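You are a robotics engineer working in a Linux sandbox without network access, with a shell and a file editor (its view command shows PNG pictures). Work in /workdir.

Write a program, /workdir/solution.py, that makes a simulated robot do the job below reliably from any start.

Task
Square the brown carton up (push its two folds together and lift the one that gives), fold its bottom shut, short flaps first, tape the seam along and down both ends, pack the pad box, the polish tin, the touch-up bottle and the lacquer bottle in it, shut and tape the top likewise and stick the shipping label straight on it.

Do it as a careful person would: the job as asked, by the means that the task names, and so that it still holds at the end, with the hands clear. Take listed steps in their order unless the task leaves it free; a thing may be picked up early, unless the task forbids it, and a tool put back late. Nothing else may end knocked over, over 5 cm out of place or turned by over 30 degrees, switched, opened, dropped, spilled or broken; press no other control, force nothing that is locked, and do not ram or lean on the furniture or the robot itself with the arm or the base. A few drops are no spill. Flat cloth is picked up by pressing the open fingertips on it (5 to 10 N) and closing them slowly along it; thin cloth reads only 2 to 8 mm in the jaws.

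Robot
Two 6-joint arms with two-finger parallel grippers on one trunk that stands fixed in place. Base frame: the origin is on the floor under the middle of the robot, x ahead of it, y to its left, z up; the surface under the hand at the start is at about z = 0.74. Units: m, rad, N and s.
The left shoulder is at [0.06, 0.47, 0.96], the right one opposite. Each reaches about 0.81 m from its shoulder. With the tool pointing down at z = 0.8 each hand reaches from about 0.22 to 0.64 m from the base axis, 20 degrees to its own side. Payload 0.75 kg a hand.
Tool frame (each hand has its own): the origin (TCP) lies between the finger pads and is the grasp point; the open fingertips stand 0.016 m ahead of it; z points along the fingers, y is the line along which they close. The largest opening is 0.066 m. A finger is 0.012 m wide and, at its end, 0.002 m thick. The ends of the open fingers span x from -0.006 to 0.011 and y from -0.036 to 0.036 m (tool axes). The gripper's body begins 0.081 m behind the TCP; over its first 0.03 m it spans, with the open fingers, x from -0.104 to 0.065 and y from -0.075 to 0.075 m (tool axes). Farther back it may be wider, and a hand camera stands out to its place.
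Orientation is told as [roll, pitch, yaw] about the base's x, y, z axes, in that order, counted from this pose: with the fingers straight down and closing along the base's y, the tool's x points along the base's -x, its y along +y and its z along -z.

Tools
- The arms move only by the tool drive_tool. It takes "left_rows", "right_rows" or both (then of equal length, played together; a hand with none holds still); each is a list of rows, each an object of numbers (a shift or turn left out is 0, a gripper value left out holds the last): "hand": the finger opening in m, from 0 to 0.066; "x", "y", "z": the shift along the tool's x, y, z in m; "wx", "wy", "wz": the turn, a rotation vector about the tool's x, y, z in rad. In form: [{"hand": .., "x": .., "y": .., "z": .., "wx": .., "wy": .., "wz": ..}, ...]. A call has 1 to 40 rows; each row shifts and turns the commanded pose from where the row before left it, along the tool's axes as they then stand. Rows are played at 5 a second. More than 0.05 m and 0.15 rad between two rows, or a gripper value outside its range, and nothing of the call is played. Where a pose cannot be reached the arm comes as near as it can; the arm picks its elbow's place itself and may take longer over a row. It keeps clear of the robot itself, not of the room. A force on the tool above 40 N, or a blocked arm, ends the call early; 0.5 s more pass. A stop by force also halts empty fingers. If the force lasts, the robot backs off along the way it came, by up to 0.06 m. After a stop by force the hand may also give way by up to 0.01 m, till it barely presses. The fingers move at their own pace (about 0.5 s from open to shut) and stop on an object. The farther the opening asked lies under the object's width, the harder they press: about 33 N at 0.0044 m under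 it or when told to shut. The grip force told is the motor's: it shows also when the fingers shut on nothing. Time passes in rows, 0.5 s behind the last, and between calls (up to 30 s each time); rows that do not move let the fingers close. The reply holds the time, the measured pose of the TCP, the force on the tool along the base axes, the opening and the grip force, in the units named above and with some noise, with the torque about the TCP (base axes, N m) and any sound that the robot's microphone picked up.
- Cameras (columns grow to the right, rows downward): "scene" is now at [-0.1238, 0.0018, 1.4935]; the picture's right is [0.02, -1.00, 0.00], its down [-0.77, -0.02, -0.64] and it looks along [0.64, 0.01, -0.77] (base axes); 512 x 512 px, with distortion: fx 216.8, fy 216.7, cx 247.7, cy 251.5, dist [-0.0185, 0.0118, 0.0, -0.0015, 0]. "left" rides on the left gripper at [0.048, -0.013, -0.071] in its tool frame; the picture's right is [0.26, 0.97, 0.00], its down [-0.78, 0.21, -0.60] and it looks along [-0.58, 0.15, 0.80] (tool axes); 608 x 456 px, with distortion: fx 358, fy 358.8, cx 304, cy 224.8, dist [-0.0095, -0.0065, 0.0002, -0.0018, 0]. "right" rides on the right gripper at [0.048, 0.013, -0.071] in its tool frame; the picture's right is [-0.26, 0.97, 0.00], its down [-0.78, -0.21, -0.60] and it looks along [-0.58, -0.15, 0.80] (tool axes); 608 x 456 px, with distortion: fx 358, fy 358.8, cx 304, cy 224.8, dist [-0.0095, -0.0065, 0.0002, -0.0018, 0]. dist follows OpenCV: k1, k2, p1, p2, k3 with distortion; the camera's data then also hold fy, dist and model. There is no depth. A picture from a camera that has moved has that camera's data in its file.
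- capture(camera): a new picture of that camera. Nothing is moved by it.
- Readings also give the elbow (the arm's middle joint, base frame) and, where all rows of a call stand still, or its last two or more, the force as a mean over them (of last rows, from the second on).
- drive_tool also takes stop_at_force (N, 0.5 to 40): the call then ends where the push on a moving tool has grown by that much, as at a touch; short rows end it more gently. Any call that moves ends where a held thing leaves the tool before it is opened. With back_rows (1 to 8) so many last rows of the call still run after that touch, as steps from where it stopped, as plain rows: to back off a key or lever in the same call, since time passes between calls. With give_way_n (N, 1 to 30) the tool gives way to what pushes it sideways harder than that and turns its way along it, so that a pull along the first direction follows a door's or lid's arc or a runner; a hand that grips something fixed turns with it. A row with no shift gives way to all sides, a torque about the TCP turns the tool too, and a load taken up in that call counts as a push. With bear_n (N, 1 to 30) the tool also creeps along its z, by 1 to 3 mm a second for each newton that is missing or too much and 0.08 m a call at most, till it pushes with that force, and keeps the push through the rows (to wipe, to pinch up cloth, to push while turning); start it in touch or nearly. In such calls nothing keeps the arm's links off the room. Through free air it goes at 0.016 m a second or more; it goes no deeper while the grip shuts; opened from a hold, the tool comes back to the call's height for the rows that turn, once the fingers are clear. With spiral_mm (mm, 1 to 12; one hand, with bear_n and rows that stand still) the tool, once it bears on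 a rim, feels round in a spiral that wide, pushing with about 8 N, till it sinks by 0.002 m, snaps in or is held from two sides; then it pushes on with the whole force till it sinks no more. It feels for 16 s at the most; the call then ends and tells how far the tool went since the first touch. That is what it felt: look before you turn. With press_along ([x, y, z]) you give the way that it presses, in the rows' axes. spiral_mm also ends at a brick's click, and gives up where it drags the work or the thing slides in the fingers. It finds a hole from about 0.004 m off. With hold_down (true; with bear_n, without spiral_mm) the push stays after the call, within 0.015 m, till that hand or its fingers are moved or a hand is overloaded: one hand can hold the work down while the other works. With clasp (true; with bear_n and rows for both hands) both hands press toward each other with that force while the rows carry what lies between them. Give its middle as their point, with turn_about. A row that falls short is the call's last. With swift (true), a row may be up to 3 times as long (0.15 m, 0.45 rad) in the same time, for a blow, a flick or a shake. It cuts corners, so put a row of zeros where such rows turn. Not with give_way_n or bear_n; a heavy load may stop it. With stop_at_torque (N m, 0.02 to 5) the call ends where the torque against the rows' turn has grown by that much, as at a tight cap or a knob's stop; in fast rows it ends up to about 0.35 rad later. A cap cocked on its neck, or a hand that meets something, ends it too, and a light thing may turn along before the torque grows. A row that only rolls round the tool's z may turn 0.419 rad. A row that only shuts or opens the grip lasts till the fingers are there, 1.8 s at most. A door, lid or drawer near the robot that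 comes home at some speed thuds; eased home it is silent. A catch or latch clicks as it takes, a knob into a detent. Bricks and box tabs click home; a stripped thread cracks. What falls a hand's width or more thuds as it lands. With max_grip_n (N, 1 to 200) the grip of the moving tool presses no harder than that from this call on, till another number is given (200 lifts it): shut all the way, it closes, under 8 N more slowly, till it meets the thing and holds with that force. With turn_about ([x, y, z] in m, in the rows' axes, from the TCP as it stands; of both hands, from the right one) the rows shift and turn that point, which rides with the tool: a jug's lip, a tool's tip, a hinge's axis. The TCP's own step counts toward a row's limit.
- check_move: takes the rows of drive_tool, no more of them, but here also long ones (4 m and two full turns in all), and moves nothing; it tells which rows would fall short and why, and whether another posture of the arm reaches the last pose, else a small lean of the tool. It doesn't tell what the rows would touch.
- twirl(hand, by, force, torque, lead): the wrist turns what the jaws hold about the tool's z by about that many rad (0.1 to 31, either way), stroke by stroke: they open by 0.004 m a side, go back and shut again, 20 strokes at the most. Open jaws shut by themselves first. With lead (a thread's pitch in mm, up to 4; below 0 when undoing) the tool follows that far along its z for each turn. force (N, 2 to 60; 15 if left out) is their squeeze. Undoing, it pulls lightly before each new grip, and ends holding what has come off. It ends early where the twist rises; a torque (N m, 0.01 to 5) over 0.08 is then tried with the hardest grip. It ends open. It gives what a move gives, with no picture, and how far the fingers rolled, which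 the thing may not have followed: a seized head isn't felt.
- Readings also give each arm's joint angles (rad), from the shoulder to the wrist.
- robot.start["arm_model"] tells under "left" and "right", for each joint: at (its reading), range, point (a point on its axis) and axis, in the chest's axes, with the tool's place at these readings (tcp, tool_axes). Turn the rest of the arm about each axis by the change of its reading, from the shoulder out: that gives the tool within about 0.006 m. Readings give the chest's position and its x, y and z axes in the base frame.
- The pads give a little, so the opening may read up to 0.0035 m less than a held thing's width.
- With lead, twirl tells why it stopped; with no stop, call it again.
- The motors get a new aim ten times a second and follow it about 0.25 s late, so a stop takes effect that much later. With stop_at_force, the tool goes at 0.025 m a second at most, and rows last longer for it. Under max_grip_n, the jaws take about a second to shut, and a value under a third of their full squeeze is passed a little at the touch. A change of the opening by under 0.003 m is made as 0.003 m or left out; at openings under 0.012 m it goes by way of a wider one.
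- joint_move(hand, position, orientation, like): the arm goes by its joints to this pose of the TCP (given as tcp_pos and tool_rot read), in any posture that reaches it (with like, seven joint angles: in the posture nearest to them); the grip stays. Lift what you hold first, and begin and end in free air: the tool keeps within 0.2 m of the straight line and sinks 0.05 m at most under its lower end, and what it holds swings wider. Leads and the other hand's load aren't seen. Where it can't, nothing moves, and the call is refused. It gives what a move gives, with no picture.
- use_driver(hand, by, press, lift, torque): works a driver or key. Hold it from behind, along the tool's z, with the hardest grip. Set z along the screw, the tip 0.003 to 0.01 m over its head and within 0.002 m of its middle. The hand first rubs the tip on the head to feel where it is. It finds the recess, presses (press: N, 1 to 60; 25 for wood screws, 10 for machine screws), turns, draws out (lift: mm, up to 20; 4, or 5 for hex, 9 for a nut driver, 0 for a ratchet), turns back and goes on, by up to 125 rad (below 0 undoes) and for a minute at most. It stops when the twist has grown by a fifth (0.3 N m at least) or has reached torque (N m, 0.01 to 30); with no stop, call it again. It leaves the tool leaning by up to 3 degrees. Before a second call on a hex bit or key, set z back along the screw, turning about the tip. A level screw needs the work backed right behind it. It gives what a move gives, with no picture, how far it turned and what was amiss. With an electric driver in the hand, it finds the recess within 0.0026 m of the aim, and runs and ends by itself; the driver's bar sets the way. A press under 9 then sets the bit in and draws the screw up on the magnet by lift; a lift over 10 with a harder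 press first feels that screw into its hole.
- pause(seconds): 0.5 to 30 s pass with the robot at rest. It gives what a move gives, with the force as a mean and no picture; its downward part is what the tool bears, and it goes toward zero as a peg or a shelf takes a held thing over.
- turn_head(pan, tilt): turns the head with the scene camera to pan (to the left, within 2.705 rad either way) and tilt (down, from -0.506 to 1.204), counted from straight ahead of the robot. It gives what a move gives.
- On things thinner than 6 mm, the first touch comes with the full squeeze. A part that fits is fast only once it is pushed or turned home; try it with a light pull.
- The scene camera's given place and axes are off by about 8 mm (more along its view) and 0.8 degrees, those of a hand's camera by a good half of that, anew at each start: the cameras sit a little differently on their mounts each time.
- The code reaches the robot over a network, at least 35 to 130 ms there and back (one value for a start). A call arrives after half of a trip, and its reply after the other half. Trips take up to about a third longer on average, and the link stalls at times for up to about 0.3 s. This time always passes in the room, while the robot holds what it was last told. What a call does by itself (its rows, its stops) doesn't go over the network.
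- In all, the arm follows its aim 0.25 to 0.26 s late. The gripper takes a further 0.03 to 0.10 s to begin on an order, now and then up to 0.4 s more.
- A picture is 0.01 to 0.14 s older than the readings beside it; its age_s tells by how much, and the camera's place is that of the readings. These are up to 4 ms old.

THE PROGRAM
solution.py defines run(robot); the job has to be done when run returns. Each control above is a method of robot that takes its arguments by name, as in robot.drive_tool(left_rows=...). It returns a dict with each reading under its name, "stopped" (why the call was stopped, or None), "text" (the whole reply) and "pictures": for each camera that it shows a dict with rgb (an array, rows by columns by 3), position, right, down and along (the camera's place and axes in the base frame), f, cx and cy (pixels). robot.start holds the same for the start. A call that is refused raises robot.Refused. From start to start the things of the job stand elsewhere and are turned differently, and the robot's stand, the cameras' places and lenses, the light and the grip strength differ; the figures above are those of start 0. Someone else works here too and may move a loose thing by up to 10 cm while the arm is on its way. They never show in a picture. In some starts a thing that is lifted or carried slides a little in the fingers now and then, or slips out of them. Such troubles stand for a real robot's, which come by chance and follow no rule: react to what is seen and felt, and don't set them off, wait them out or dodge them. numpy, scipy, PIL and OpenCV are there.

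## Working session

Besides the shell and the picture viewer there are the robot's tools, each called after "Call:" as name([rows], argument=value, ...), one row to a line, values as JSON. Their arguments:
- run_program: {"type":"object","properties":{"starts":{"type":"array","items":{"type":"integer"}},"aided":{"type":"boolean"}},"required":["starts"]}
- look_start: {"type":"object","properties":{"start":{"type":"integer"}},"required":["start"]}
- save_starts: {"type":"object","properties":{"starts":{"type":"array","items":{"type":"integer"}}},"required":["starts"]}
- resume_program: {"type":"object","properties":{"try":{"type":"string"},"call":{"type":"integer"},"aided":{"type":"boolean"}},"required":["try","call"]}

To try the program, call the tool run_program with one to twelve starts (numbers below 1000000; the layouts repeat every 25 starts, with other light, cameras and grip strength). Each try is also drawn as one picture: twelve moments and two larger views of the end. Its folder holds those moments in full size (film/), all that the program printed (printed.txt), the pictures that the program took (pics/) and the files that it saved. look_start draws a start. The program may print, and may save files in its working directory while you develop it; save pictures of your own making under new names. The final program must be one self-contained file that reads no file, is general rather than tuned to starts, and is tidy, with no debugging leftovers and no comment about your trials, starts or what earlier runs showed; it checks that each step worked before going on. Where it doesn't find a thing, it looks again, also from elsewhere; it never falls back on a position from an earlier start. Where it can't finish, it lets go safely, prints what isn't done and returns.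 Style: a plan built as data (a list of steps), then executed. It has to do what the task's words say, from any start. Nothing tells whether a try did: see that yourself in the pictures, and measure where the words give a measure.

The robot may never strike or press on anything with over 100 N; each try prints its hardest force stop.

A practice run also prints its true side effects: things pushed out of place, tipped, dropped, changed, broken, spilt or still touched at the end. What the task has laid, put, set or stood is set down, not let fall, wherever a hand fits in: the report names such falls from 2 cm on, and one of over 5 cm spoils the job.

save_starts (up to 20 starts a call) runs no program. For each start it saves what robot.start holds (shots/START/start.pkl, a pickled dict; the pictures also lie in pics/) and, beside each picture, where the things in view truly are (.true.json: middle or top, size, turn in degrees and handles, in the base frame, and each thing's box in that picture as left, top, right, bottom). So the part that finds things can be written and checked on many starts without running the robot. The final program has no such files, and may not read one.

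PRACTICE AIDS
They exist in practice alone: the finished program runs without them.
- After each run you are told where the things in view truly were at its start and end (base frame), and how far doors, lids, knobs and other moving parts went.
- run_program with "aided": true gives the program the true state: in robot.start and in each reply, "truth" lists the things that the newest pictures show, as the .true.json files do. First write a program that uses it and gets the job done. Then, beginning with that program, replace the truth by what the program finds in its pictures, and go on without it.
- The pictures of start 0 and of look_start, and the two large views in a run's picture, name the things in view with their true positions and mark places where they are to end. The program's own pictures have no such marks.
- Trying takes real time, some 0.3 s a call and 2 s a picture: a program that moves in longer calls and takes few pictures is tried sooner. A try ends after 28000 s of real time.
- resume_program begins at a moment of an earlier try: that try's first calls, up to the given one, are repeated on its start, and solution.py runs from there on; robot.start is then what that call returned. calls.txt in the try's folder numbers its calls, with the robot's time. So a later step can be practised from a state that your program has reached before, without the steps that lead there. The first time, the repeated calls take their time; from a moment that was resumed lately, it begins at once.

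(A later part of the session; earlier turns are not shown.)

```bash
cd /workdir; cat dev/hook.py; cat dev/exp.py; cat mk.sh
```

```text
# ======== dev only
import pickle, glob, time, traceback, sys, io
np.set_printoptions(suppress=True, linewidth=200, precision=3)
LOGF = [None]; JOB = [None]; LASTFIT = [None]; WATCH = []
def log(*a):
    if LOGF[0] is None: LOGF[0] = open('log.txt', 'w')
    print(*a, file=LOGF[0], flush=True)
def short(n): return n.replace('brown carton', 'c').replace(' ', '_')
def caller(k=2, n=2):
    f, o = sys._getframe(k), []
    while f and len(o) < n:
        if f.f_code.co_name not in ('g', 'call', 'play', 'follow', 'order', 'snap', '<listcomp>', '<genexpr>'): o.append(f.f_code.co_name)
        f = f.f_back
    return '<'.join(o)
class Proxy:
    def __init__(s, robot, n=0):
        s._r = robot; s.start = robot.start; s.Refused = robot.Refused; s.n = n; s.T = {}; s.ncap = 0; s.last = robot.start; s.seen = {}; s.note(robot.start, '')
    def note(s, r, name):
        if not r.get('truth'): return
        s.T = {short(x['name']): x for x in r['truth']}
        for k, x in s.T.items():
            if 'centre' in x and 'yaw' in x:
                o = s.seen.get(k); held = JOB[0] and any(short(t.name) in k for t, _ in JOB[0].held.values())
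                if o and not held and not o[2] and (norm(vec(*o[0]['centre']) - x['centre']) > .004 or abs(o[0].get('tilt', 0) - x.get('tilt', 0)) > 8) and (k != 'c' or 'sweep' not in caller(3, 1)):
                    log('   MOVED #%d-%d' % (o[1], s.n), k, o[0]['centre'], o[0]['yaw'], '->', x['centre'], x['yaw'], 'tilt', x.get('tilt'), caller(3, 3))
                s.seen[k] = x, s.n, held
    def __getattr__(s, name):
        if name.startswith('_'): raise AttributeError(name)
        f = getattr(s._r, name)
        def call(**k):
            r = f(**k); s.n += 1; s.note(r, name)
            if name == 'capture':
                c = k['camera']; pickle.dump(dict(cam=c, tag=caller(2, 2), n=s.n, pic=r['pictures'][c], rep={a: v for a, v in s.last.items() if a not in ('pictures', 'text', 'truth')}, truth=r.get('truth')), open('cap%03d.pkl' % s.ncap, 'wb')); s.ncap += 1
            else:
                s.last = r
                for l in r['text'].split('\n'):
                    if l and not l.startswith(('left_', 'right_', 'time:', 'chest ', 'head pan', 'left joints allow', 'right joints allow', 'stops so far', 'truth')): log('   > #%d' % s.n, l[:200], '|', caller(2, 2))
            return r
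        return call
def mm(v): return '(%s)' % ' '.join('%d' % round(x * 1000) for x in v)
def carton_truth():
    t = JOB[0].body.robot.T; o = sorted('%s=%d' % (''.join(w[0] for w in n.replace('back', 'k').split('_')[1:3]), x['now']) for n, x in t.items() if 'now' in x and (abs(x['now']) > 1.5 or 'wall' in n) and 'back_wall' not in n and 'right_wall' not in n)
    if 'c_left_wall' in t and 'c_right_wall' in t and t['c_left_wall']['now'] > 45: o.append('mid' + mm((vec(*t['c_left_wall']['centre']) + t['c_right_wall']['centre']) / 2))
    if 'c' in t: o.append('c%s y%d t%d' % (mm(t['c']['centre']), t['c']['yaw'], t['c']['tilt']))
    return ' '.join(o)
def thing_truth(name):
    x = next((x for k, x in JOB[0].body.robot.T.items() if k.endswith(short(name))), None)
    if not x: return None
    if 'gun' in name: return level(*x['centre'], x['yaw']) * level(.1415, -.0505, 0, 0), x['tilt']
    return level(*x['centre'][:2], x['foot_top_z'][0], x['yaw'] + 90 * ('label' in name)), x['tilt']
def stamp(): r = JOB[0].body.robot; return '#%d c%d' % (r.n, r.ncap)
def _wrap(name):
    f = getattr(Body, name)
    def g(self, *a, **k):
        try: return f(self, *a, **k)
        finally:
            if JOB[0] is not None and not (name == 'wait' and (a or [k.get('seconds')])[0] < 1):
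                for c in WATCH: self.robot.capture(camera=c)
                log('  ', stamp(), caller(2, 1), ','.join('%.3g' % v for v in a[2][-1]) if name == 'sweep' else 'wait', carton_truth(), '| miss', *[mm(self.miss(s)) for s in SIDES], 'op', mm([self.opening(s) for s in SIDES]), roller_truth())
    setattr(Body, name, g)
_wrap('sweep'); _wrap('wait')
_fit = fit
def fit(views, model, guess, *a, **k):
    r = _fit(views, model, guess, *a, **k); who = caller(2, 1)
    if who == 'fitted' and (LASTFIT[0] is None or r.support * (r.seen > 25) >= LASTFIT[0].support): LASTFIT[0] = r
    if who != 'fitted' and JOB[0]: log('   fit', stamp(), who, 'sup %.2f seen %d' % (r.support, r.seen), r.values[:9])
    return r
_measure = measure
def measure(thing, views, guess, *a, **k):
    LASTFIT[0] = None; r = _measure(thing, views, guess, *a, **k); t = thing_truth(thing.name); f = LASTFIT[0]
    log('   meas', stamp(), caller(2, 2), thing.name, 'sup %.2f seen %d' % (f.support, f.seen), r and '%s y%d' % (mm(r.p), r.yaw), t and ('err %s y%.1f' % (mm(r.p - t[0].p), 0 if is_round(thing) else wrap(r.yaw - t[0].yaw, 180)) if r else 'guess off %s' % mm(guess.p - t[0].p)), t and 'tilt %d' % t[1])
    return r
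_hunt = hunt
def hunt(job, thing, views, **k):
    r = _hunt(job, thing, views, **k); t = thing_truth(thing.name)
    log('   hunt', stamp(), thing.name, *['%s y%d' % (mm(f.p[:2]), f.yaw) for f in r[:3]], '| true', t and '%s y%d' % (mm(t[0].p), t[0].yaw)); return r
_look = look_at_carton
def look_at_carton(job, *a):
    r = None
    try: r = _look(job, *a); return r
    finally: log('   LOOK', stamp(), mm(job.carton.p), 'y%.1f' % job.carton.yaw, None if r is None else np.round(r).astype(int), '| true', carton_truth())
_carry = carry
def carry(job, good, side, hold, goal):
    log('   carry', good.name, side, 'lean %d' % np.degrees(np.arccos(-hold.R[2, 2])), mm(job.places[good.name].p), '->', mm(goal.p)); _carry(job, good, side, hold, goal)
_let_go = let_go
def let_go(job):
    log('   LET GO', stamp(), 't=%d' % job.body.reply['time']); _let_go(job)
_print = print
class P_(pickle.Pickler):
    def persistent_id(s, o):
        if isinstance(o, Thing): return next(k for k, v in globals().items() if v is o)
        if (isinstance(o, type) or callable(o)) and getattr(o, '__name__', None) in globals() and globals()[o.__name__] is o: return o.__name__
class U_(pickle.Unpickler):
    def persistent_load(s, n): return globals()[n]
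def save(job, text):
    r = job.body.robot; job.body.robot = None; rep = job.body.reply; job.body.reply = {k: v for k, v in rep.items() if k != 'pictures'}
    with open('state_%04d_%d.pkl' % (r.n, round(rep['left_tcp_pos'][0] * 1e4) * 100000 + round(abs(rep['right_tcp_pos'][1]) * 1e4)), 'wb') as f: P_(f).dump((job, text))
    job.body.robot = r; job.body.reply = rep
def load(robot, path):
    job, text = U_(open(path, 'rb')).load(); job.body.robot = Proxy(robot, int(path.split('state_')[1][:4])); return job, text
def logged(f, kind):
    def action(job):
        try: r = f(job)
        except Failure as x:
            log('   FAIL', stamp(), str(x)[:110], '@', '>'.join(x.name for x in traceback.extract_tb(sys.exc_info()[2])[1:] if x.name not in ('g', 'require', 'call', 'order', 'play', 'follow'))); raise
        if kind and not r: log('   FAIL check', stamp())
        return r
    return action
def carry_on(job, steps):
    for step in steps:
        save(job, step.text); log('##', step.text, stamp(), 't=%d' % job.body.reply['time'])
        if not carry_out(job, step._replace(action=logged(step.action, 0), check=logged(step.check, 1), tries=min(step.tries, TRIES))):
            print('Not done:', step.text); return False
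        if step.text == UNTIL: break
    save(job, 'end'); log('## end', stamp(), 't=%d' % job.body.reply['time']); return True
def start_number():
    import os, re
    m = re.search(r'start(\d+)', os.getcwd()); return m and int(m.group(1))
def begin(robot):
    if RESUME is None: job, text = Job(Proxy(robot)), PLAN[0].text
    else:
        r = RESUME
        if isinstance(r, dict):
            st = start_number()
            if st is None:
                pic = next(iter(robot.start['pictures'].values()))
                def same(st):
                    run, call = r[st]; L = open('/workdir/runs/%03d_start%d/log.txt' % (run, st)).read(); c = int(L.split('#%d c' % call)[-1].split()[0])
                    d = pickle.load(open('/workdir/runs/%03d_start%d/cap%03d.pkl' % (run, st, c - 1), 'rb')); return norm(vec(*d['pic']['position']) - pic['position']) + abs(d['pic']['f'] - pic['f'])
                st = min(r, key=same)
            r = r[st][0], st, r[st][1]
        job, text = load(robot, glob.glob('/workdir/runs/%03d_start%d/state_%04d_*.pkl' % r)[0]); log('resumed', r)
        for k, v in dict(attempt=0, sure=set(job.places), gun_home=None, pinch=None, stands=job.carton is not None and job.carton.p[2] > .8).items():
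            if not hasattr(job, k): setattr(job, k, v)
        for a in job.body.arms.values():
            if not hasattr(a, 'rows'): a.rows = 999
    JOB[0] = job; return job, text
def run(robot):
    job, text = begin(robot); texts = [s.text for s in PLAN]
    if carry_on(job, PLAN[texts.index(FROM or text):]): print('done')
RESUME = None; FROM = None; UNTIL = None; TRIES = 9
def stepwise(n_rows, cams=()):
    """split sweeps of the named callers into short pieces, with logs"""
    play = Body.play
    def g(self, tracks, **k):
        L = max(map(len, tracks.values()))
        if not any(w in caller(2, 3) for w in SPLIT): return play(self, tracks, **k)
        for i in range(0, L, n_rows):
            play(self, {s: t[i:i + n_rows] for s, t in tracks.items()}, **k)
            for c in cams: self.robot.capture(camera=c)
            log('     .', stamp(), i, EXTRA[0]())
    Body.play = g
SPLIT = []; EXTRA = [lambda: carton_truth() + ' | ' + ' '.join(mm(JOB[0].body.miss(s)) for s in SIDES)]
def true_box():
    t = JOB[0].body.robot.seen; T = JOB[0].body.robot.T; job = JOB[0]
    if job.carton and 'c_left_wall' in T and 'c_right_wall' in T:
        a, b = vec(*T['c_left_wall']['centre']), vec(*T['c_right_wall']['centre']); yaw = job.carton.yaw + wrap(azimuth_of(a - b) - job.carton.yaw, 180)
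        job.true_box = level(*((a + b) / 2)[:2], job.carton.p[2], yaw)
    return getattr(job, 'true_box', None)
def roller_truth():
    job = JOB[0]; t = job.body.robot.T.get('red_tape_gun'); box = true_box()
    if not t or not box or 'left' not in job.held or job.held['left'][0] is not GUN or 'handles' not in t: return ''
    mine = job.body.tool('left') * job.held['left'][1].inverse
    def res(v):
        g = nudged(mine, v); return np.r_[(g.at(-.1415, .0505, 0) - t['centre']) / .0005, (g.at(-.2345, .0335, 0) - t['handles'][0]) / .0005, (np.degrees(np.arccos(g.R[2, 2])) - t['tilt']) / .5, v[:3] / .05]
    g = nudged(mine, least_squares(res, np.zeros(6)).x); L = box.inverse * g
    return 'ROLLER %s pitch %d roll %d yaw %d | mine %s' % (mm(L.p - UP * CARD), np.degrees(np.arctan2(-L.R[2, 0], -L.R[0, 0])), np.degrees(np.arcsin(L.R[2, 2])), np.degrees(np.arcsin(L.R[0, 2])), mm(job.carton.local(mine.p) - UP * CARD))
LAGS = []
_order = Body.order
def order(self, *a, **k):
    _order(self, *a, **k); reply = self.reply
    for s, a in self.arms.items():
        if a.rows < math.inf:
            aim = joints_near(s, a.aim, a.as_read(a.q))
            if aim is not None: LAGS.append(dict(n=self.robot.n, side=s, who=caller(2, 2), aim=aim, read=a.read_joints(reply), q=a.as_read(a.q), slack=a.slack.copy(), trim=a.trim.copy(), force=a.force, mass=a.load.mass, w=weight_torques(posture(s, a.q))))
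Body.order = order
_save = save
def save(job, text): _save(job, text); pickle.dump(LAGS, open('lags.pkl', 'wb'))
TRIES = 5
UNTIL = 'set the goods aside'
def knock(job):
    body = job.body; good = min(BOTTLES, key=lambda g: norm(job.places[g.name].p - SHOULDER['right']))
    top = job.places[good.name].p + UP * 0.062; rnd = np.random.default_rng(int(abs(top[1]) * 1e5))
    for _ in range(200):
        push = heading(rnd.uniform(0, 360)); R = leaning(heading(azimuth_of(top - SHOULDER['right'])), 20)
        ways = [fingertips_at(top + push * s, R, opening=0.0) for s in np.linspace(-0.04, 0.02, 7)]
        if best_start('right', ways)[1] > 0.05 and all(ease_of(job, 'right', good, Frame(w.p, w.R)) for w in ways[::6]) and all(gaps_to_blocks(np.r_[(top + push * s)[:2], TABLE + .02, .025][None], body.blocks([good.name])[1:]).min() > 0 for s in (.04, .08)): break
    down = descent('right', ways[0], 0.06); log('   KNOCK', good.name, azimuth_of(push))
    body.travel({'right': down + ways}); body.follow({'right': down[1:] + ways[1:] + descent('right', ways[-1], 0.06)[::-1]}); body.grip('right', WIDE); body.wait(2)
    job.sure.discard(good.name)
_hs = hold_styles
def hold_styles(good, frame):
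    return [s for s in _hs(good, frame) if good is not PAD_BOX or (s[0] <= 30 and abs(s[2]) < 10)]
def aside(job):
    if job.attempt == 0: knock(job)
    set_goods_aside(job)
PLAN[2] = PLAN[2]._replace(action=aside)
_shove = shove
def shove(job, good, side, ways):
    log('   SHOVE', good.name, side, mm(ways[0].p), mm(ways[-1].p), 'lean %d' % np.degrees(np.arccos(-ways[0].R[2, 2]))); _shove(job, good, side, ways)
#!/bin/sh
cd /workdir
if [ "$1" = final ]; then cat src/*.py > solution.py; else cat src/*.py dev/hook.py dev/exp.py > solution.py; fi
python -m py_compile solution.py && echo built
```

```bash
cd /workdir && cat dev/ed.py && cat dev/sim.py && cat dev/off.py && cat dev/stress.py && cat dev/why.py && cat dev/vo.py
```

```text
def sub(path, old, new, count=1):
    s = open(path).read(); assert s.count(old) >= 1, (path, old); assert count == 0 or s.count(old) == 1, ('many', path, old)
    open(path, 'w').write(s.replace(old, new))
def between(path, first, last, new):
    """replace from the start of `first` up to (not including) `last`"""
    s = open(path).read(); i = s.index(first); j = s.index(last, i + 1) if last else len(s); open(path, 'w').write(s[:i] + new + s[j:])
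# offline logic test: fake kinematic robot, vision replaced by the truth; reports failures and least gaps per step
import glob,sys,pickle,time,traceback
for f in sorted(glob.glob('/workdir/src/*.py')): exec(compile(open(f).read(),f,'exec'))
exec(open('/workdir/dev/lay.py').read().split("if __name__")[0])
s_=open('/workdir/dev/off.py').read(); exec(s_[s_.index('class Fake'):])
np.set_printoptions(suppress=True,linewidth=200,precision=3)
LEAF=pickle.load(open('/workdir/dev/leaf.pkl','rb'))
def simulate(n):
    o=lay(n); F=Fake(startof(n)); job=Job(F); b=job.body; out=[]
    T={g.name:level(*o[g.name]['centre'][:2],TABLE,o[g.name]['yaw']) for g in GOODS}
    x=o.get('red tape gun',dict(centre=[.474,.363,.769],yaw=9)); T[GUN.name]=level(*x['centre'],x['yaw'])*level(.1415,-.0505,0,0)
    x=o['shipping label']; T['label']=level(*x['centre'],x['yaw']+90)
    yaw=o['brown carton inside']['yaw']+90; p=vec(*o['brown carton back wall']['centre'])+heading(yaw+90)*.14; T['carton']=level(p[0],p[1],TABLE,yaw)
    G=globals(); G.update(ORIG)
    class V: frame=None
    Eyes.snap=lambda s,c:V(); Eyes.calibrate=lambda s,v,sh,f:(f,.9)
    G['hunt']=lambda job,th,v,**k:[T[th.name]]; G['shows_tape']=lambda *a:True
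    G['measure']=lambda th,v,g,*a:T[th.name] if norm(T[th.name].p-g.p)<.03 else g
    def lac(job,shape_for,gs,sp): watch(job,job.carton.place(corners_of(shape_for(*gs[0])).mean(0))); return vec(*gs[0])
    G['look_at_carton']=lac
    G['fit']=lambda v,m,g,*a:Fit(vec(*g),.9,100,0)
    def sg(job,side,frame,h,**k): T[job.held[side][0].name]=frame; ORIG['set_good'](job,side,frame,h,**k); F.held[side]=0
    G['set_good']=sg
    def pg(job,good,side,hold): F.held[side]=good.spans[0][1][1]*2; ORIG['pick_good'](job,good,side,hold)
    G['pick_good']=pg
    def ca(job,good,side,hold,goal): info.append('%s:%s%d'%(good.name[:3],side[0],np.degrees(np.arccos(-hold.R[2,2])))); ORIG['carry'](job,good,side,hold,goal)
    G['carry']=ca
    def tg(job): F.held['left']=.02; ORIG['take_gun'](job); F.held['left']=0
    G['take_gun']=tg
    def pp(job,l): r=ORIG['plan_pinch'](job,l); info.append('pinch%d/%d'%r); return r
    G['plan_pinch']=pp
    class S(list):
        def __contains__(s,x): return True
    b.sounds=S(); worst={}; info=[]
    leaf=block(level(*LEAF[n][0],LEAF[n][1])*Frame(ZERO,turn_about((0,1,0),27)),(0,.01),(-.21,.21),(0,.297)) if n not in (5,6,13) else block(Frame(vec(.7,0,.74),turn_about((0,1,0),27)),(0,.01),(-.3,.3),(0,.297))
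    play=Body.play
    def spy(tracks,**k):
        L=max(map(len,tracks.values())); fn=sys._getframe(2).f_code.co_name
        for i in range(0,L,2):
            balls={s:b.arms[s].balls(*((tracks[s][min(i,len(tracks[s])-1)][:2]) if s in tracks else ())) for s in SIDES}
            names=['deck','foot','foot','post','leaf']+[k for k,bs in b.things.items() if k not in('carton','backdrop','unknown') for _ in bs]; blocks=FIXTURES[1:]+[leaf]+[x for k,bs in b.things.items() if k not in('carton','backdrop','unknown') for x in bs]
            for s in tracks:
                for nm,g in list(zip(names,gaps_to_blocks(balls[s],blocks)))+[('arm',gap_between(*balls.values()))]:
                    if nm=='foot' or (nm=='label' and b.arms[s].load.balls.size==4) or (nm in (x.name for x in GOODS) and fn in('pick_good','set_good','carry')) or (nm==GUN.name and fn in('take_gun','put_gun_back','glide')) or (nm=='label' and fn=='peel_label'): continue
                    key=(cur[0],s[0],nm[:6])
                    if VERB and g<LIM: print(key,fn,i,L,round(g*1e3),posture(s,tracks[s][min(i,len(tracks[s])-1)][0]).tool.p)
                    if g<worst.get(key,LIM): worst[key]=g
        play(b,tracks,**k)
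    b.play=spy; cur=['']; t0=time.time()
    for i,st in enumerate(PLAN):
        cur[0]='%d%s'%(i,getattr(st.action,'func',st.action).__name__[:10])
        try: st.action(job); require(st.check(job),'check')
        except Failure as f:
            out.append('FAIL %s: %s @%s'%(cur[0],f,'>'.join('%s:%d'%(x.name,x.lineno) for x in traceback.extract_tb(sys.exc_info()[2])[1:-1]))); break
    return '%2d t=%d cpu=%d %s %s | %s'%(n,F.t,time.time()-t0,' '.join(info),' '.join(out),' '.join('%s/%s/%s=%d'%(*k,v*1e3) for k,v in worst.items()))
_req=require
def require(c,t): _req(c or 'roller' in t,t)
LIM=.004; import os; VERB=os.environ.get('VERB')
ORIG={k:globals()[k] for k in('set_good','pick_good','carry','take_gun','plan_pinch')}
if __name__=='__main__':
    from multiprocessing import Pool
    with Pool(2,maxtasksperchild=1) as p:
        for r in p.imap(simulate,[int(a) for a in sys.argv[1:]] or range(25)): print(r,flush=True)
# offline: exec src + hook, fake kinematic robot
import glob
for f in sorted(glob.glob('/workdir/src/*.py'))+['/workdir/dev/hook.py']: exec(compile(open(f).read(),f,'exec'))
exec(open('/workdir/dev/lay.py').read().split("if __name__")[0])
class Fake:
    class Refused(Exception): pass
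    def __init__(s,start):
        s.start=start; s.r={k:v for k,v in start.items() if k!='pictures'}; s.t=0; s.held={}
        s.T={h:Arm.read_tool(type('a',(),{'side':h}),start) for h in SIDES}; s.q={h:np.delete(vec(*start[h+'_joint angles']),2) for h in SIDES}
    def rep(s):
        r=dict(s.r); r['stopped']=None; r['text']=''; r['time']=s.t
        for h in SIDES:
            r[h+'_tcp_pos']=s.T[h].p.tolist(); r[h+'_tool_rot']=Rotation.from_matrix(s.T[h].R@HAND_DOWN).as_euler('xyz').tolist(); r[h+'_joint angles']=np.insert(s.q[h],2,0).tolist()
        return r
    def drive_tool(s,left_rows=(),right_rows=(),**k):
        for h,rows in (('left',left_rows),('right',right_rows)):
            assert len(rows)<=40
            for r in rows:
                d=vec(*[r.get(a,0) for a in 'xyz']); w=vec(*[r.get('w'+a,0) for a in 'xyz']); assert norm(d)<=.05 and norm(w)<=.15
                s.T[h]=s.T[h]*Frame(d,turn(w)); q=joints_near(h,s.T[h],s.q[h])
                if q is None: print('FAKE out of reach',h)
                else: s.q[h]=q
                if 'hand' in r: s.r[h+'_opening']=max(r['hand'],s.held.get(h,0))
        s.t+=max(len(left_rows),len(right_rows))/5+.6; return s.rep()
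    def joint_move(s,hand,position,orientation,like):
        s.T[hand]=Frame(vec(*position),Rotation.from_euler('xyz',orientation).as_matrix()@HAND_DOWN); s.q[hand]=joints_near(hand,s.T[hand],np.delete(like,2)); s.t+=1; return s.rep()
    def pause(s,seconds): s.t+=seconds; return s.rep()
    def turn_head(s,pan,tilt): return s.rep()
    def capture(s,camera): return {'pictures':{camera:None}}
def startof(n): return pickle.load(open('/workdir/shots/%d/start.pkl'%n,'rb'))
# offline stress test of goods handling: moved / toppled goods. usage: stress.py MODE n0 n1
import sys
exec(open('/workdir/dev/sim.py').read().split('def simulate')[0])
ORIG={k:globals()[k] for k in('set_good','pick_good','carry','shove')}
def trial(arg):
    mode,seed=arg; n=seed%25; rnd=np.random.default_rng(seed)
    o=lay(n); F=Fake(startof(n)); job=Job(F); b=job.body; info=[]; G=globals(); G.update(ORIG)
    off=vec(*rnd.normal(0,.004,2),0)
    T={g.name:level(*o[g.name]['centre'][:2],TABLE,o[g.name]['yaw']).moved(off) for g in GOODS}
    x=o.get('red tape gun',dict(centre=[.474,.363,.769],yaw=9)); T[GUN.name]=level(*x['centre'],x['yaw'])*level(.1415,-.0505,0,0)
    x=o['shipping label']; T['label']=level(*x['centre'],x['yaw']+90)
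    yaw=o['brown carton inside']['yaw']+90; p=vec(*o['brown carton back wall']['centre'])+heading(yaw+90)*.14; job.carton=level(p[0],p[1],TABLE,yaw); job.shape=FLAT.shape; note_lying(job)
    class V: frame=None
    Eyes.snap=lambda s,c:V()
    G['measure']=lambda th,v,g,*a:T[th.name]; G['inspect']=lambda job,th,g:T[th.name]; G['look']=lambda job:0; G['fit']=lambda v,m,g,*a:Fit(vec(*g),.9,100,0)
    def sg(job,side,frame,h,**k): T[job.held[side][0].name]=frame; ORIG['set_good'](job,side,frame,h,**k); F.held[side]=0
    def pg(job,good,side,hold): F.held[side]=good.spans[0][1][1]*2; ORIG['pick_good'](job,good,side,hold)
    def ca(job,good,side,hold,goal): info.append('%s:%s%d%s'%(good.name[:3],side[0],np.degrees(np.arccos(hold.R[2,2]*-1)),'' if goal.is_upright else 'L')); ORIG['carry'](job,good,side,hold,goal)
    def sh(job,good,side,ways):
        info.append('SHOVE%s%d'%(side[0],azimuth_of(ways[-1].p-ways[0].p))); c=G['confirm']; G['confirm']=lambda *a:0; T[good.name]=T[good.name].moved(ways[-2].p-ways[0].p); ORIG['shove'](job,good,side,ways); G['confirm']=c
    G.update(set_good=sg,pick_good=pg,carry=ca,shove=sh)
    for th in (GUN,LABEL,*GOODS): job.note(th,T[th.name])
    job.note_backdrop(max([T['label'].p[0]+.12]+[T[g.name].p[0]+.045 for g in GOODS]))
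    def upset(g,topple):
        for _ in range(300):
            f=T[g.name].moved(heading(rnd.uniform(0,360))*(rnd.uniform(0.03,.06) if topple else rnd.uniform(.06,.1)))
            if topple: f=f.moved(ZERO,rnd.uniform(0,360))*TOPPLED
            c=f.at(0,0,g.spans[0][2][1]/2)
            if gaps_to_blocks(np.r_[c,.04][None],b.blocks([g.name])[1:]).min()>0.003 and c[0]>.22: break
        else: return
        T[g.name]=f; job.note(g,f); info.append('[%s %.2f %.2f y%d l%.2f r%.2f]'%(g.name[:3],*c[:2],azimuth_of(f.R[:,2 if topple else 0]),*(norm((c-SHOULDER[s])[:2]) for s in SIDES)))
    t0=time.time()
    try:
        b.rest(*SIDES)
        if mode=='pad': upset(PAD_BOX,0)
        if mode=='tin': upset(TIN,0)
        if mode=='top': upset(BOTTLES[seed//25%2],1)
        set_goods_aside(job); require(are_goods_aside(job),'not aside')
        if mode in('plain','ppad','ptop'):
            b.rest(*SIDES); job.stands=True; job.opened=90; job.lower=90; job.flaps=vec(0,-45,0,-45); f=place_at(job,TOP_SITE); job.carton=level(*f.p[:2],TABLE+HEIGHT+.0015,f.yaw); note_standing(job); job.shape=carton_shape(90)
            k=rnd.integers(2)+(2 if mode=='ptop' else 0)
            for i,st in enumerate([s for s in PLAN if s.text.startswith('pack')]):
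                if i==k and mode!='plain': upset(GOODS[i],mode=='ptop')
                info.append('P'); st.action(job)
        res=''
    except Failure as f: res='FAIL %s @%s'%(f,'>'.join('%s:%d'%(x.name,x.lineno) for x in traceback.extract_tb(sys.exc_info()[2])[1:-1]))
    return '%3d cpu=%d %s %s'%(seed,time.time()-t0,' '.join(info),res)
if __name__=='__main__':
    from multiprocessing import Pool
    a=sys.argv; seeds=range(int(a[2]),int(a[3])) if a[2].isdigit() else eval(a[2])
    with Pool(2,maxtasksperchild=1) as p:
        for r in p.imap(trial,[(a[1],s) for s in seeds]): print(r,flush=True)
# why a hold is refused
def why(job, side, good, tool):
    l=max(map(leeway, joint_choices(side, tool)), default=-1)
    if l < 0.035: return 'reach%.2f'%l
    ways = descent(side, Way(*tool), 0.06, 1)
    start, least = best_start(side, ways)
    if least < 0.03: return 'descent%.2f'%least
    track = trace(side, ways, start); names=['table','deck','foot','foot','post']+[k for k,bs in job.body.things.items() if k!=good.name for _ in bs]+['arm']
    g=np.min([job.body.room(side, q, opening_for(good), [good.name]) for q in track[::-4]],0)[1:-1]
    q = track[-1]; balls = job.body.arms[side].balls(q, opening_for(good)); o = balls[:, 2] - balls[:, 3] - TABLE
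    if g.min()<.002: return 'gap:%s%d'%(names[1+g.argmin()][:4],g.min()*1e3)
    if abs(q[4])<STRAIGHT: return 'straight'
    if o[[0,4]].min()<.002: return 'tip%d'%(o[[0,4]].min()*1e3)
    if o[8:].min()<.005: return 'body%d'%(o[8:].min()*1e3)
    return 'ok'
# offline vision harness: exec after src
import glob,pickle,sys,time,os
for f in sorted(glob.glob('/workdir/src/*.py')): exec(compile(open(f).read(),f,'exec'))
np.set_printoptions(suppress=True,linewidth=200,precision=4)
def caps(run,st='*'): return [pickle.load(open(f,'rb')) for f in sorted(glob.glob(glob.glob('/workdir/runs/%03d_start%s'%(run,st))[0]+'/cap*.pkl'))]
def startof(n): return pickle.load(open('/workdir/shots/%d/start.pkl'%n,'rb'))
class R_: pass
def eyes_for(n):
    r=R_(); r.start=startof(n); return Eyes(Body(r))
def view(e,d):
    e.body.reply=d['rep']; v=View(e,d['cam'],d['pic']); v.rgb=d['pic']['rgb']; v.truth={x['name'].replace('brown carton','c').replace(' ','_'):x for x in d.get('truth') or []}; v.tag=d.get('tag'); return v
def shot(n):
    e=eyes_for(n); s=e.body.reply; import json
    t=json.load(open(glob.glob('/workdir/shots/%d/pics/*scene.true.json'%n)[0]))
    return e,view(e,dict(rep=s,cam='scene',pic=s['pictures']['scene'],truth=t if isinstance(t,list) else t['things']))
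def zoom(v,p,r=60,size=300,draw=None,img=None):
    u=v.project(np.array([p],float))[0]; k=size/(2*r); M=np.array([[k,0,size/2-k*u[0]],[0,k,size/2-k*u[1]]])
    im=cv2.warpAffine(np.ascontiguousarray(v.rgb[:,:,::-1]) if img is None else img,M,(size,size),flags=cv2.INTER_CUBIC)
    if im.ndim==2: im=cv2.cvtColor((im*255).clip(0,255).astype(np.uint8),cv2.COLOR_GRAY2BGR)
    for pts,col in draw or []:
        for q in pts: cv2.circle(im,tuple(int(x) for x in np.round((M@np.r_[q,1])*8)),8,col,-1,cv2.LINE_AA,3)
    return im
def sheet(ims,cols):
    ims=list(ims)
    while len(ims)%cols: ims.append(ims[0]*0)
    cv2.imwrite('/tmp/m.png',np.vstack([np.hstack(ims[i:i+cols]) for i in range(0,len(ims),cols)]))
def true_flat(vs):
    t={}
    for v in vs: t.update(v.truth)
    a,c=(vec(*t[k]['centre']) for k in ('c_back_bottom_flap','c_back_top_flap')); yaw=azimuth_of(c-a)
    y2=t['c_inside']['yaw']+90; yaw=y2+np.clip(wrap(yaw-y2),-.5,.5)
    ps=[vec(*t[k]['centre'])+heading(yaw+90)*d for k,d in (('c_back_wall',.1399),('c_left_wall',-.030),('c',0),('c_back_top_flap',.1399),('c_back_bottom_flap',.1399)) if k in t]
    p=np.mean(ps,0); return level(p[0],p[1],TABLE,yaw)
def outl(v,shape,r=2):
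    o=Outline(v,shape,v.frame,4); c=corners_of(shape); u=v.project(o.points(c)); vis=np.isfinite(v.sample(o.colours,u[:,None])[:,0]); o.match(v,u,r); m=v.project(o.points(c)); return [(u[vis],(0,0,255)),(m-o.normals*o.errors(v,c,v.frame)[:,None],(0,255,0))]
def whole(v,draw,sc=.5):
    im=np.ascontiguousarray(v.rgb[:,:,::-1]).copy(); im[v.hidden]=im[v.hidden]//2+np.array([60,0,0],np.uint8)
    for pts,col in draw:
        for q in pts: cv2.circle(im,tuple(int(x) for x in np.round(q*8)),12,col,-1,cv2.LINE_AA,3)
    if v.camera=='scene': im=cv2.resize(im[130:358,96:400],(608,456))
    return cv2.resize(im,None,fx=sc,fy=sc,interpolation=cv2.INTER_AREA)
def rectify(v,frame,xs,ys,res,grid=.01):
    X,Y=np.meshgrid(np.arange(*xs,res),np.arange(ys[1],ys[0],-res)); u=v.project(frame.place(np.stack([X,Y,0*X],-1))).astype(np.float32)
    im=cv2.remap(np.ascontiguousarray(v.rgb[:,:,::-1]),u,None,cv2.INTER_CUBIC)
    for x in np.arange(math.ceil(xs[0]/grid),xs[1]/grid):
        for y in np.arange(math.ceil(ys[0]/grid),ys[1]/grid): cv2.circle(im,(round((x*grid-xs[0])/res),round((ys[1]-y*grid)/res)),1,(255,0,0) if x==0 or y==0 else (0,200,255),-1)
    return im
def calibrated(run,st):
    e=eyes_for(st); C=caps(run,st); vs=[view(e,d) for d in C]; cal=[v for v in vs if v.tag in('cal','first','second')]; f,r=e.calibrate(cal,FLAT.shape,true_flat(cal))
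    for v in vs: v.align(e.errors)
    return e,vs
def true_frame(t,name):
    x=t[name.replace(' ','_')]
    if 'gun' in name: return level(*x['centre'],x['yaw'])*level(.1415,-.0505,0,0)
    if 'label' in name: return level(*x['centre'],x['yaw']+90)
    return level(*x['centre'][:2],TABLE,x['yaw'])
class U_(pickle.Unpickler):
    def persistent_load(s, n): return globals()[n]
def state(run,st,call=None):
    fs=sorted(glob.glob('/workdir/runs/%03d_start%d/state_*.pkl'%(run,st))); f=fs[-1] if call is None else [x for x in fs if int(x.split('state_')[1][:4])<=call][-1]
    class U(U_):
        def find_class(s,m,n): return globals()[n] if n in globals() and not m.startswith(('numpy','builtins')) else super().find_class(m,n)
    return U(open(f,'rb')).load()
def cap(run,st,i): return pickle.load(open('/workdir/runs/%03d_start%d/cap%03d.pkl'%(run,st,i),'rb'))
```

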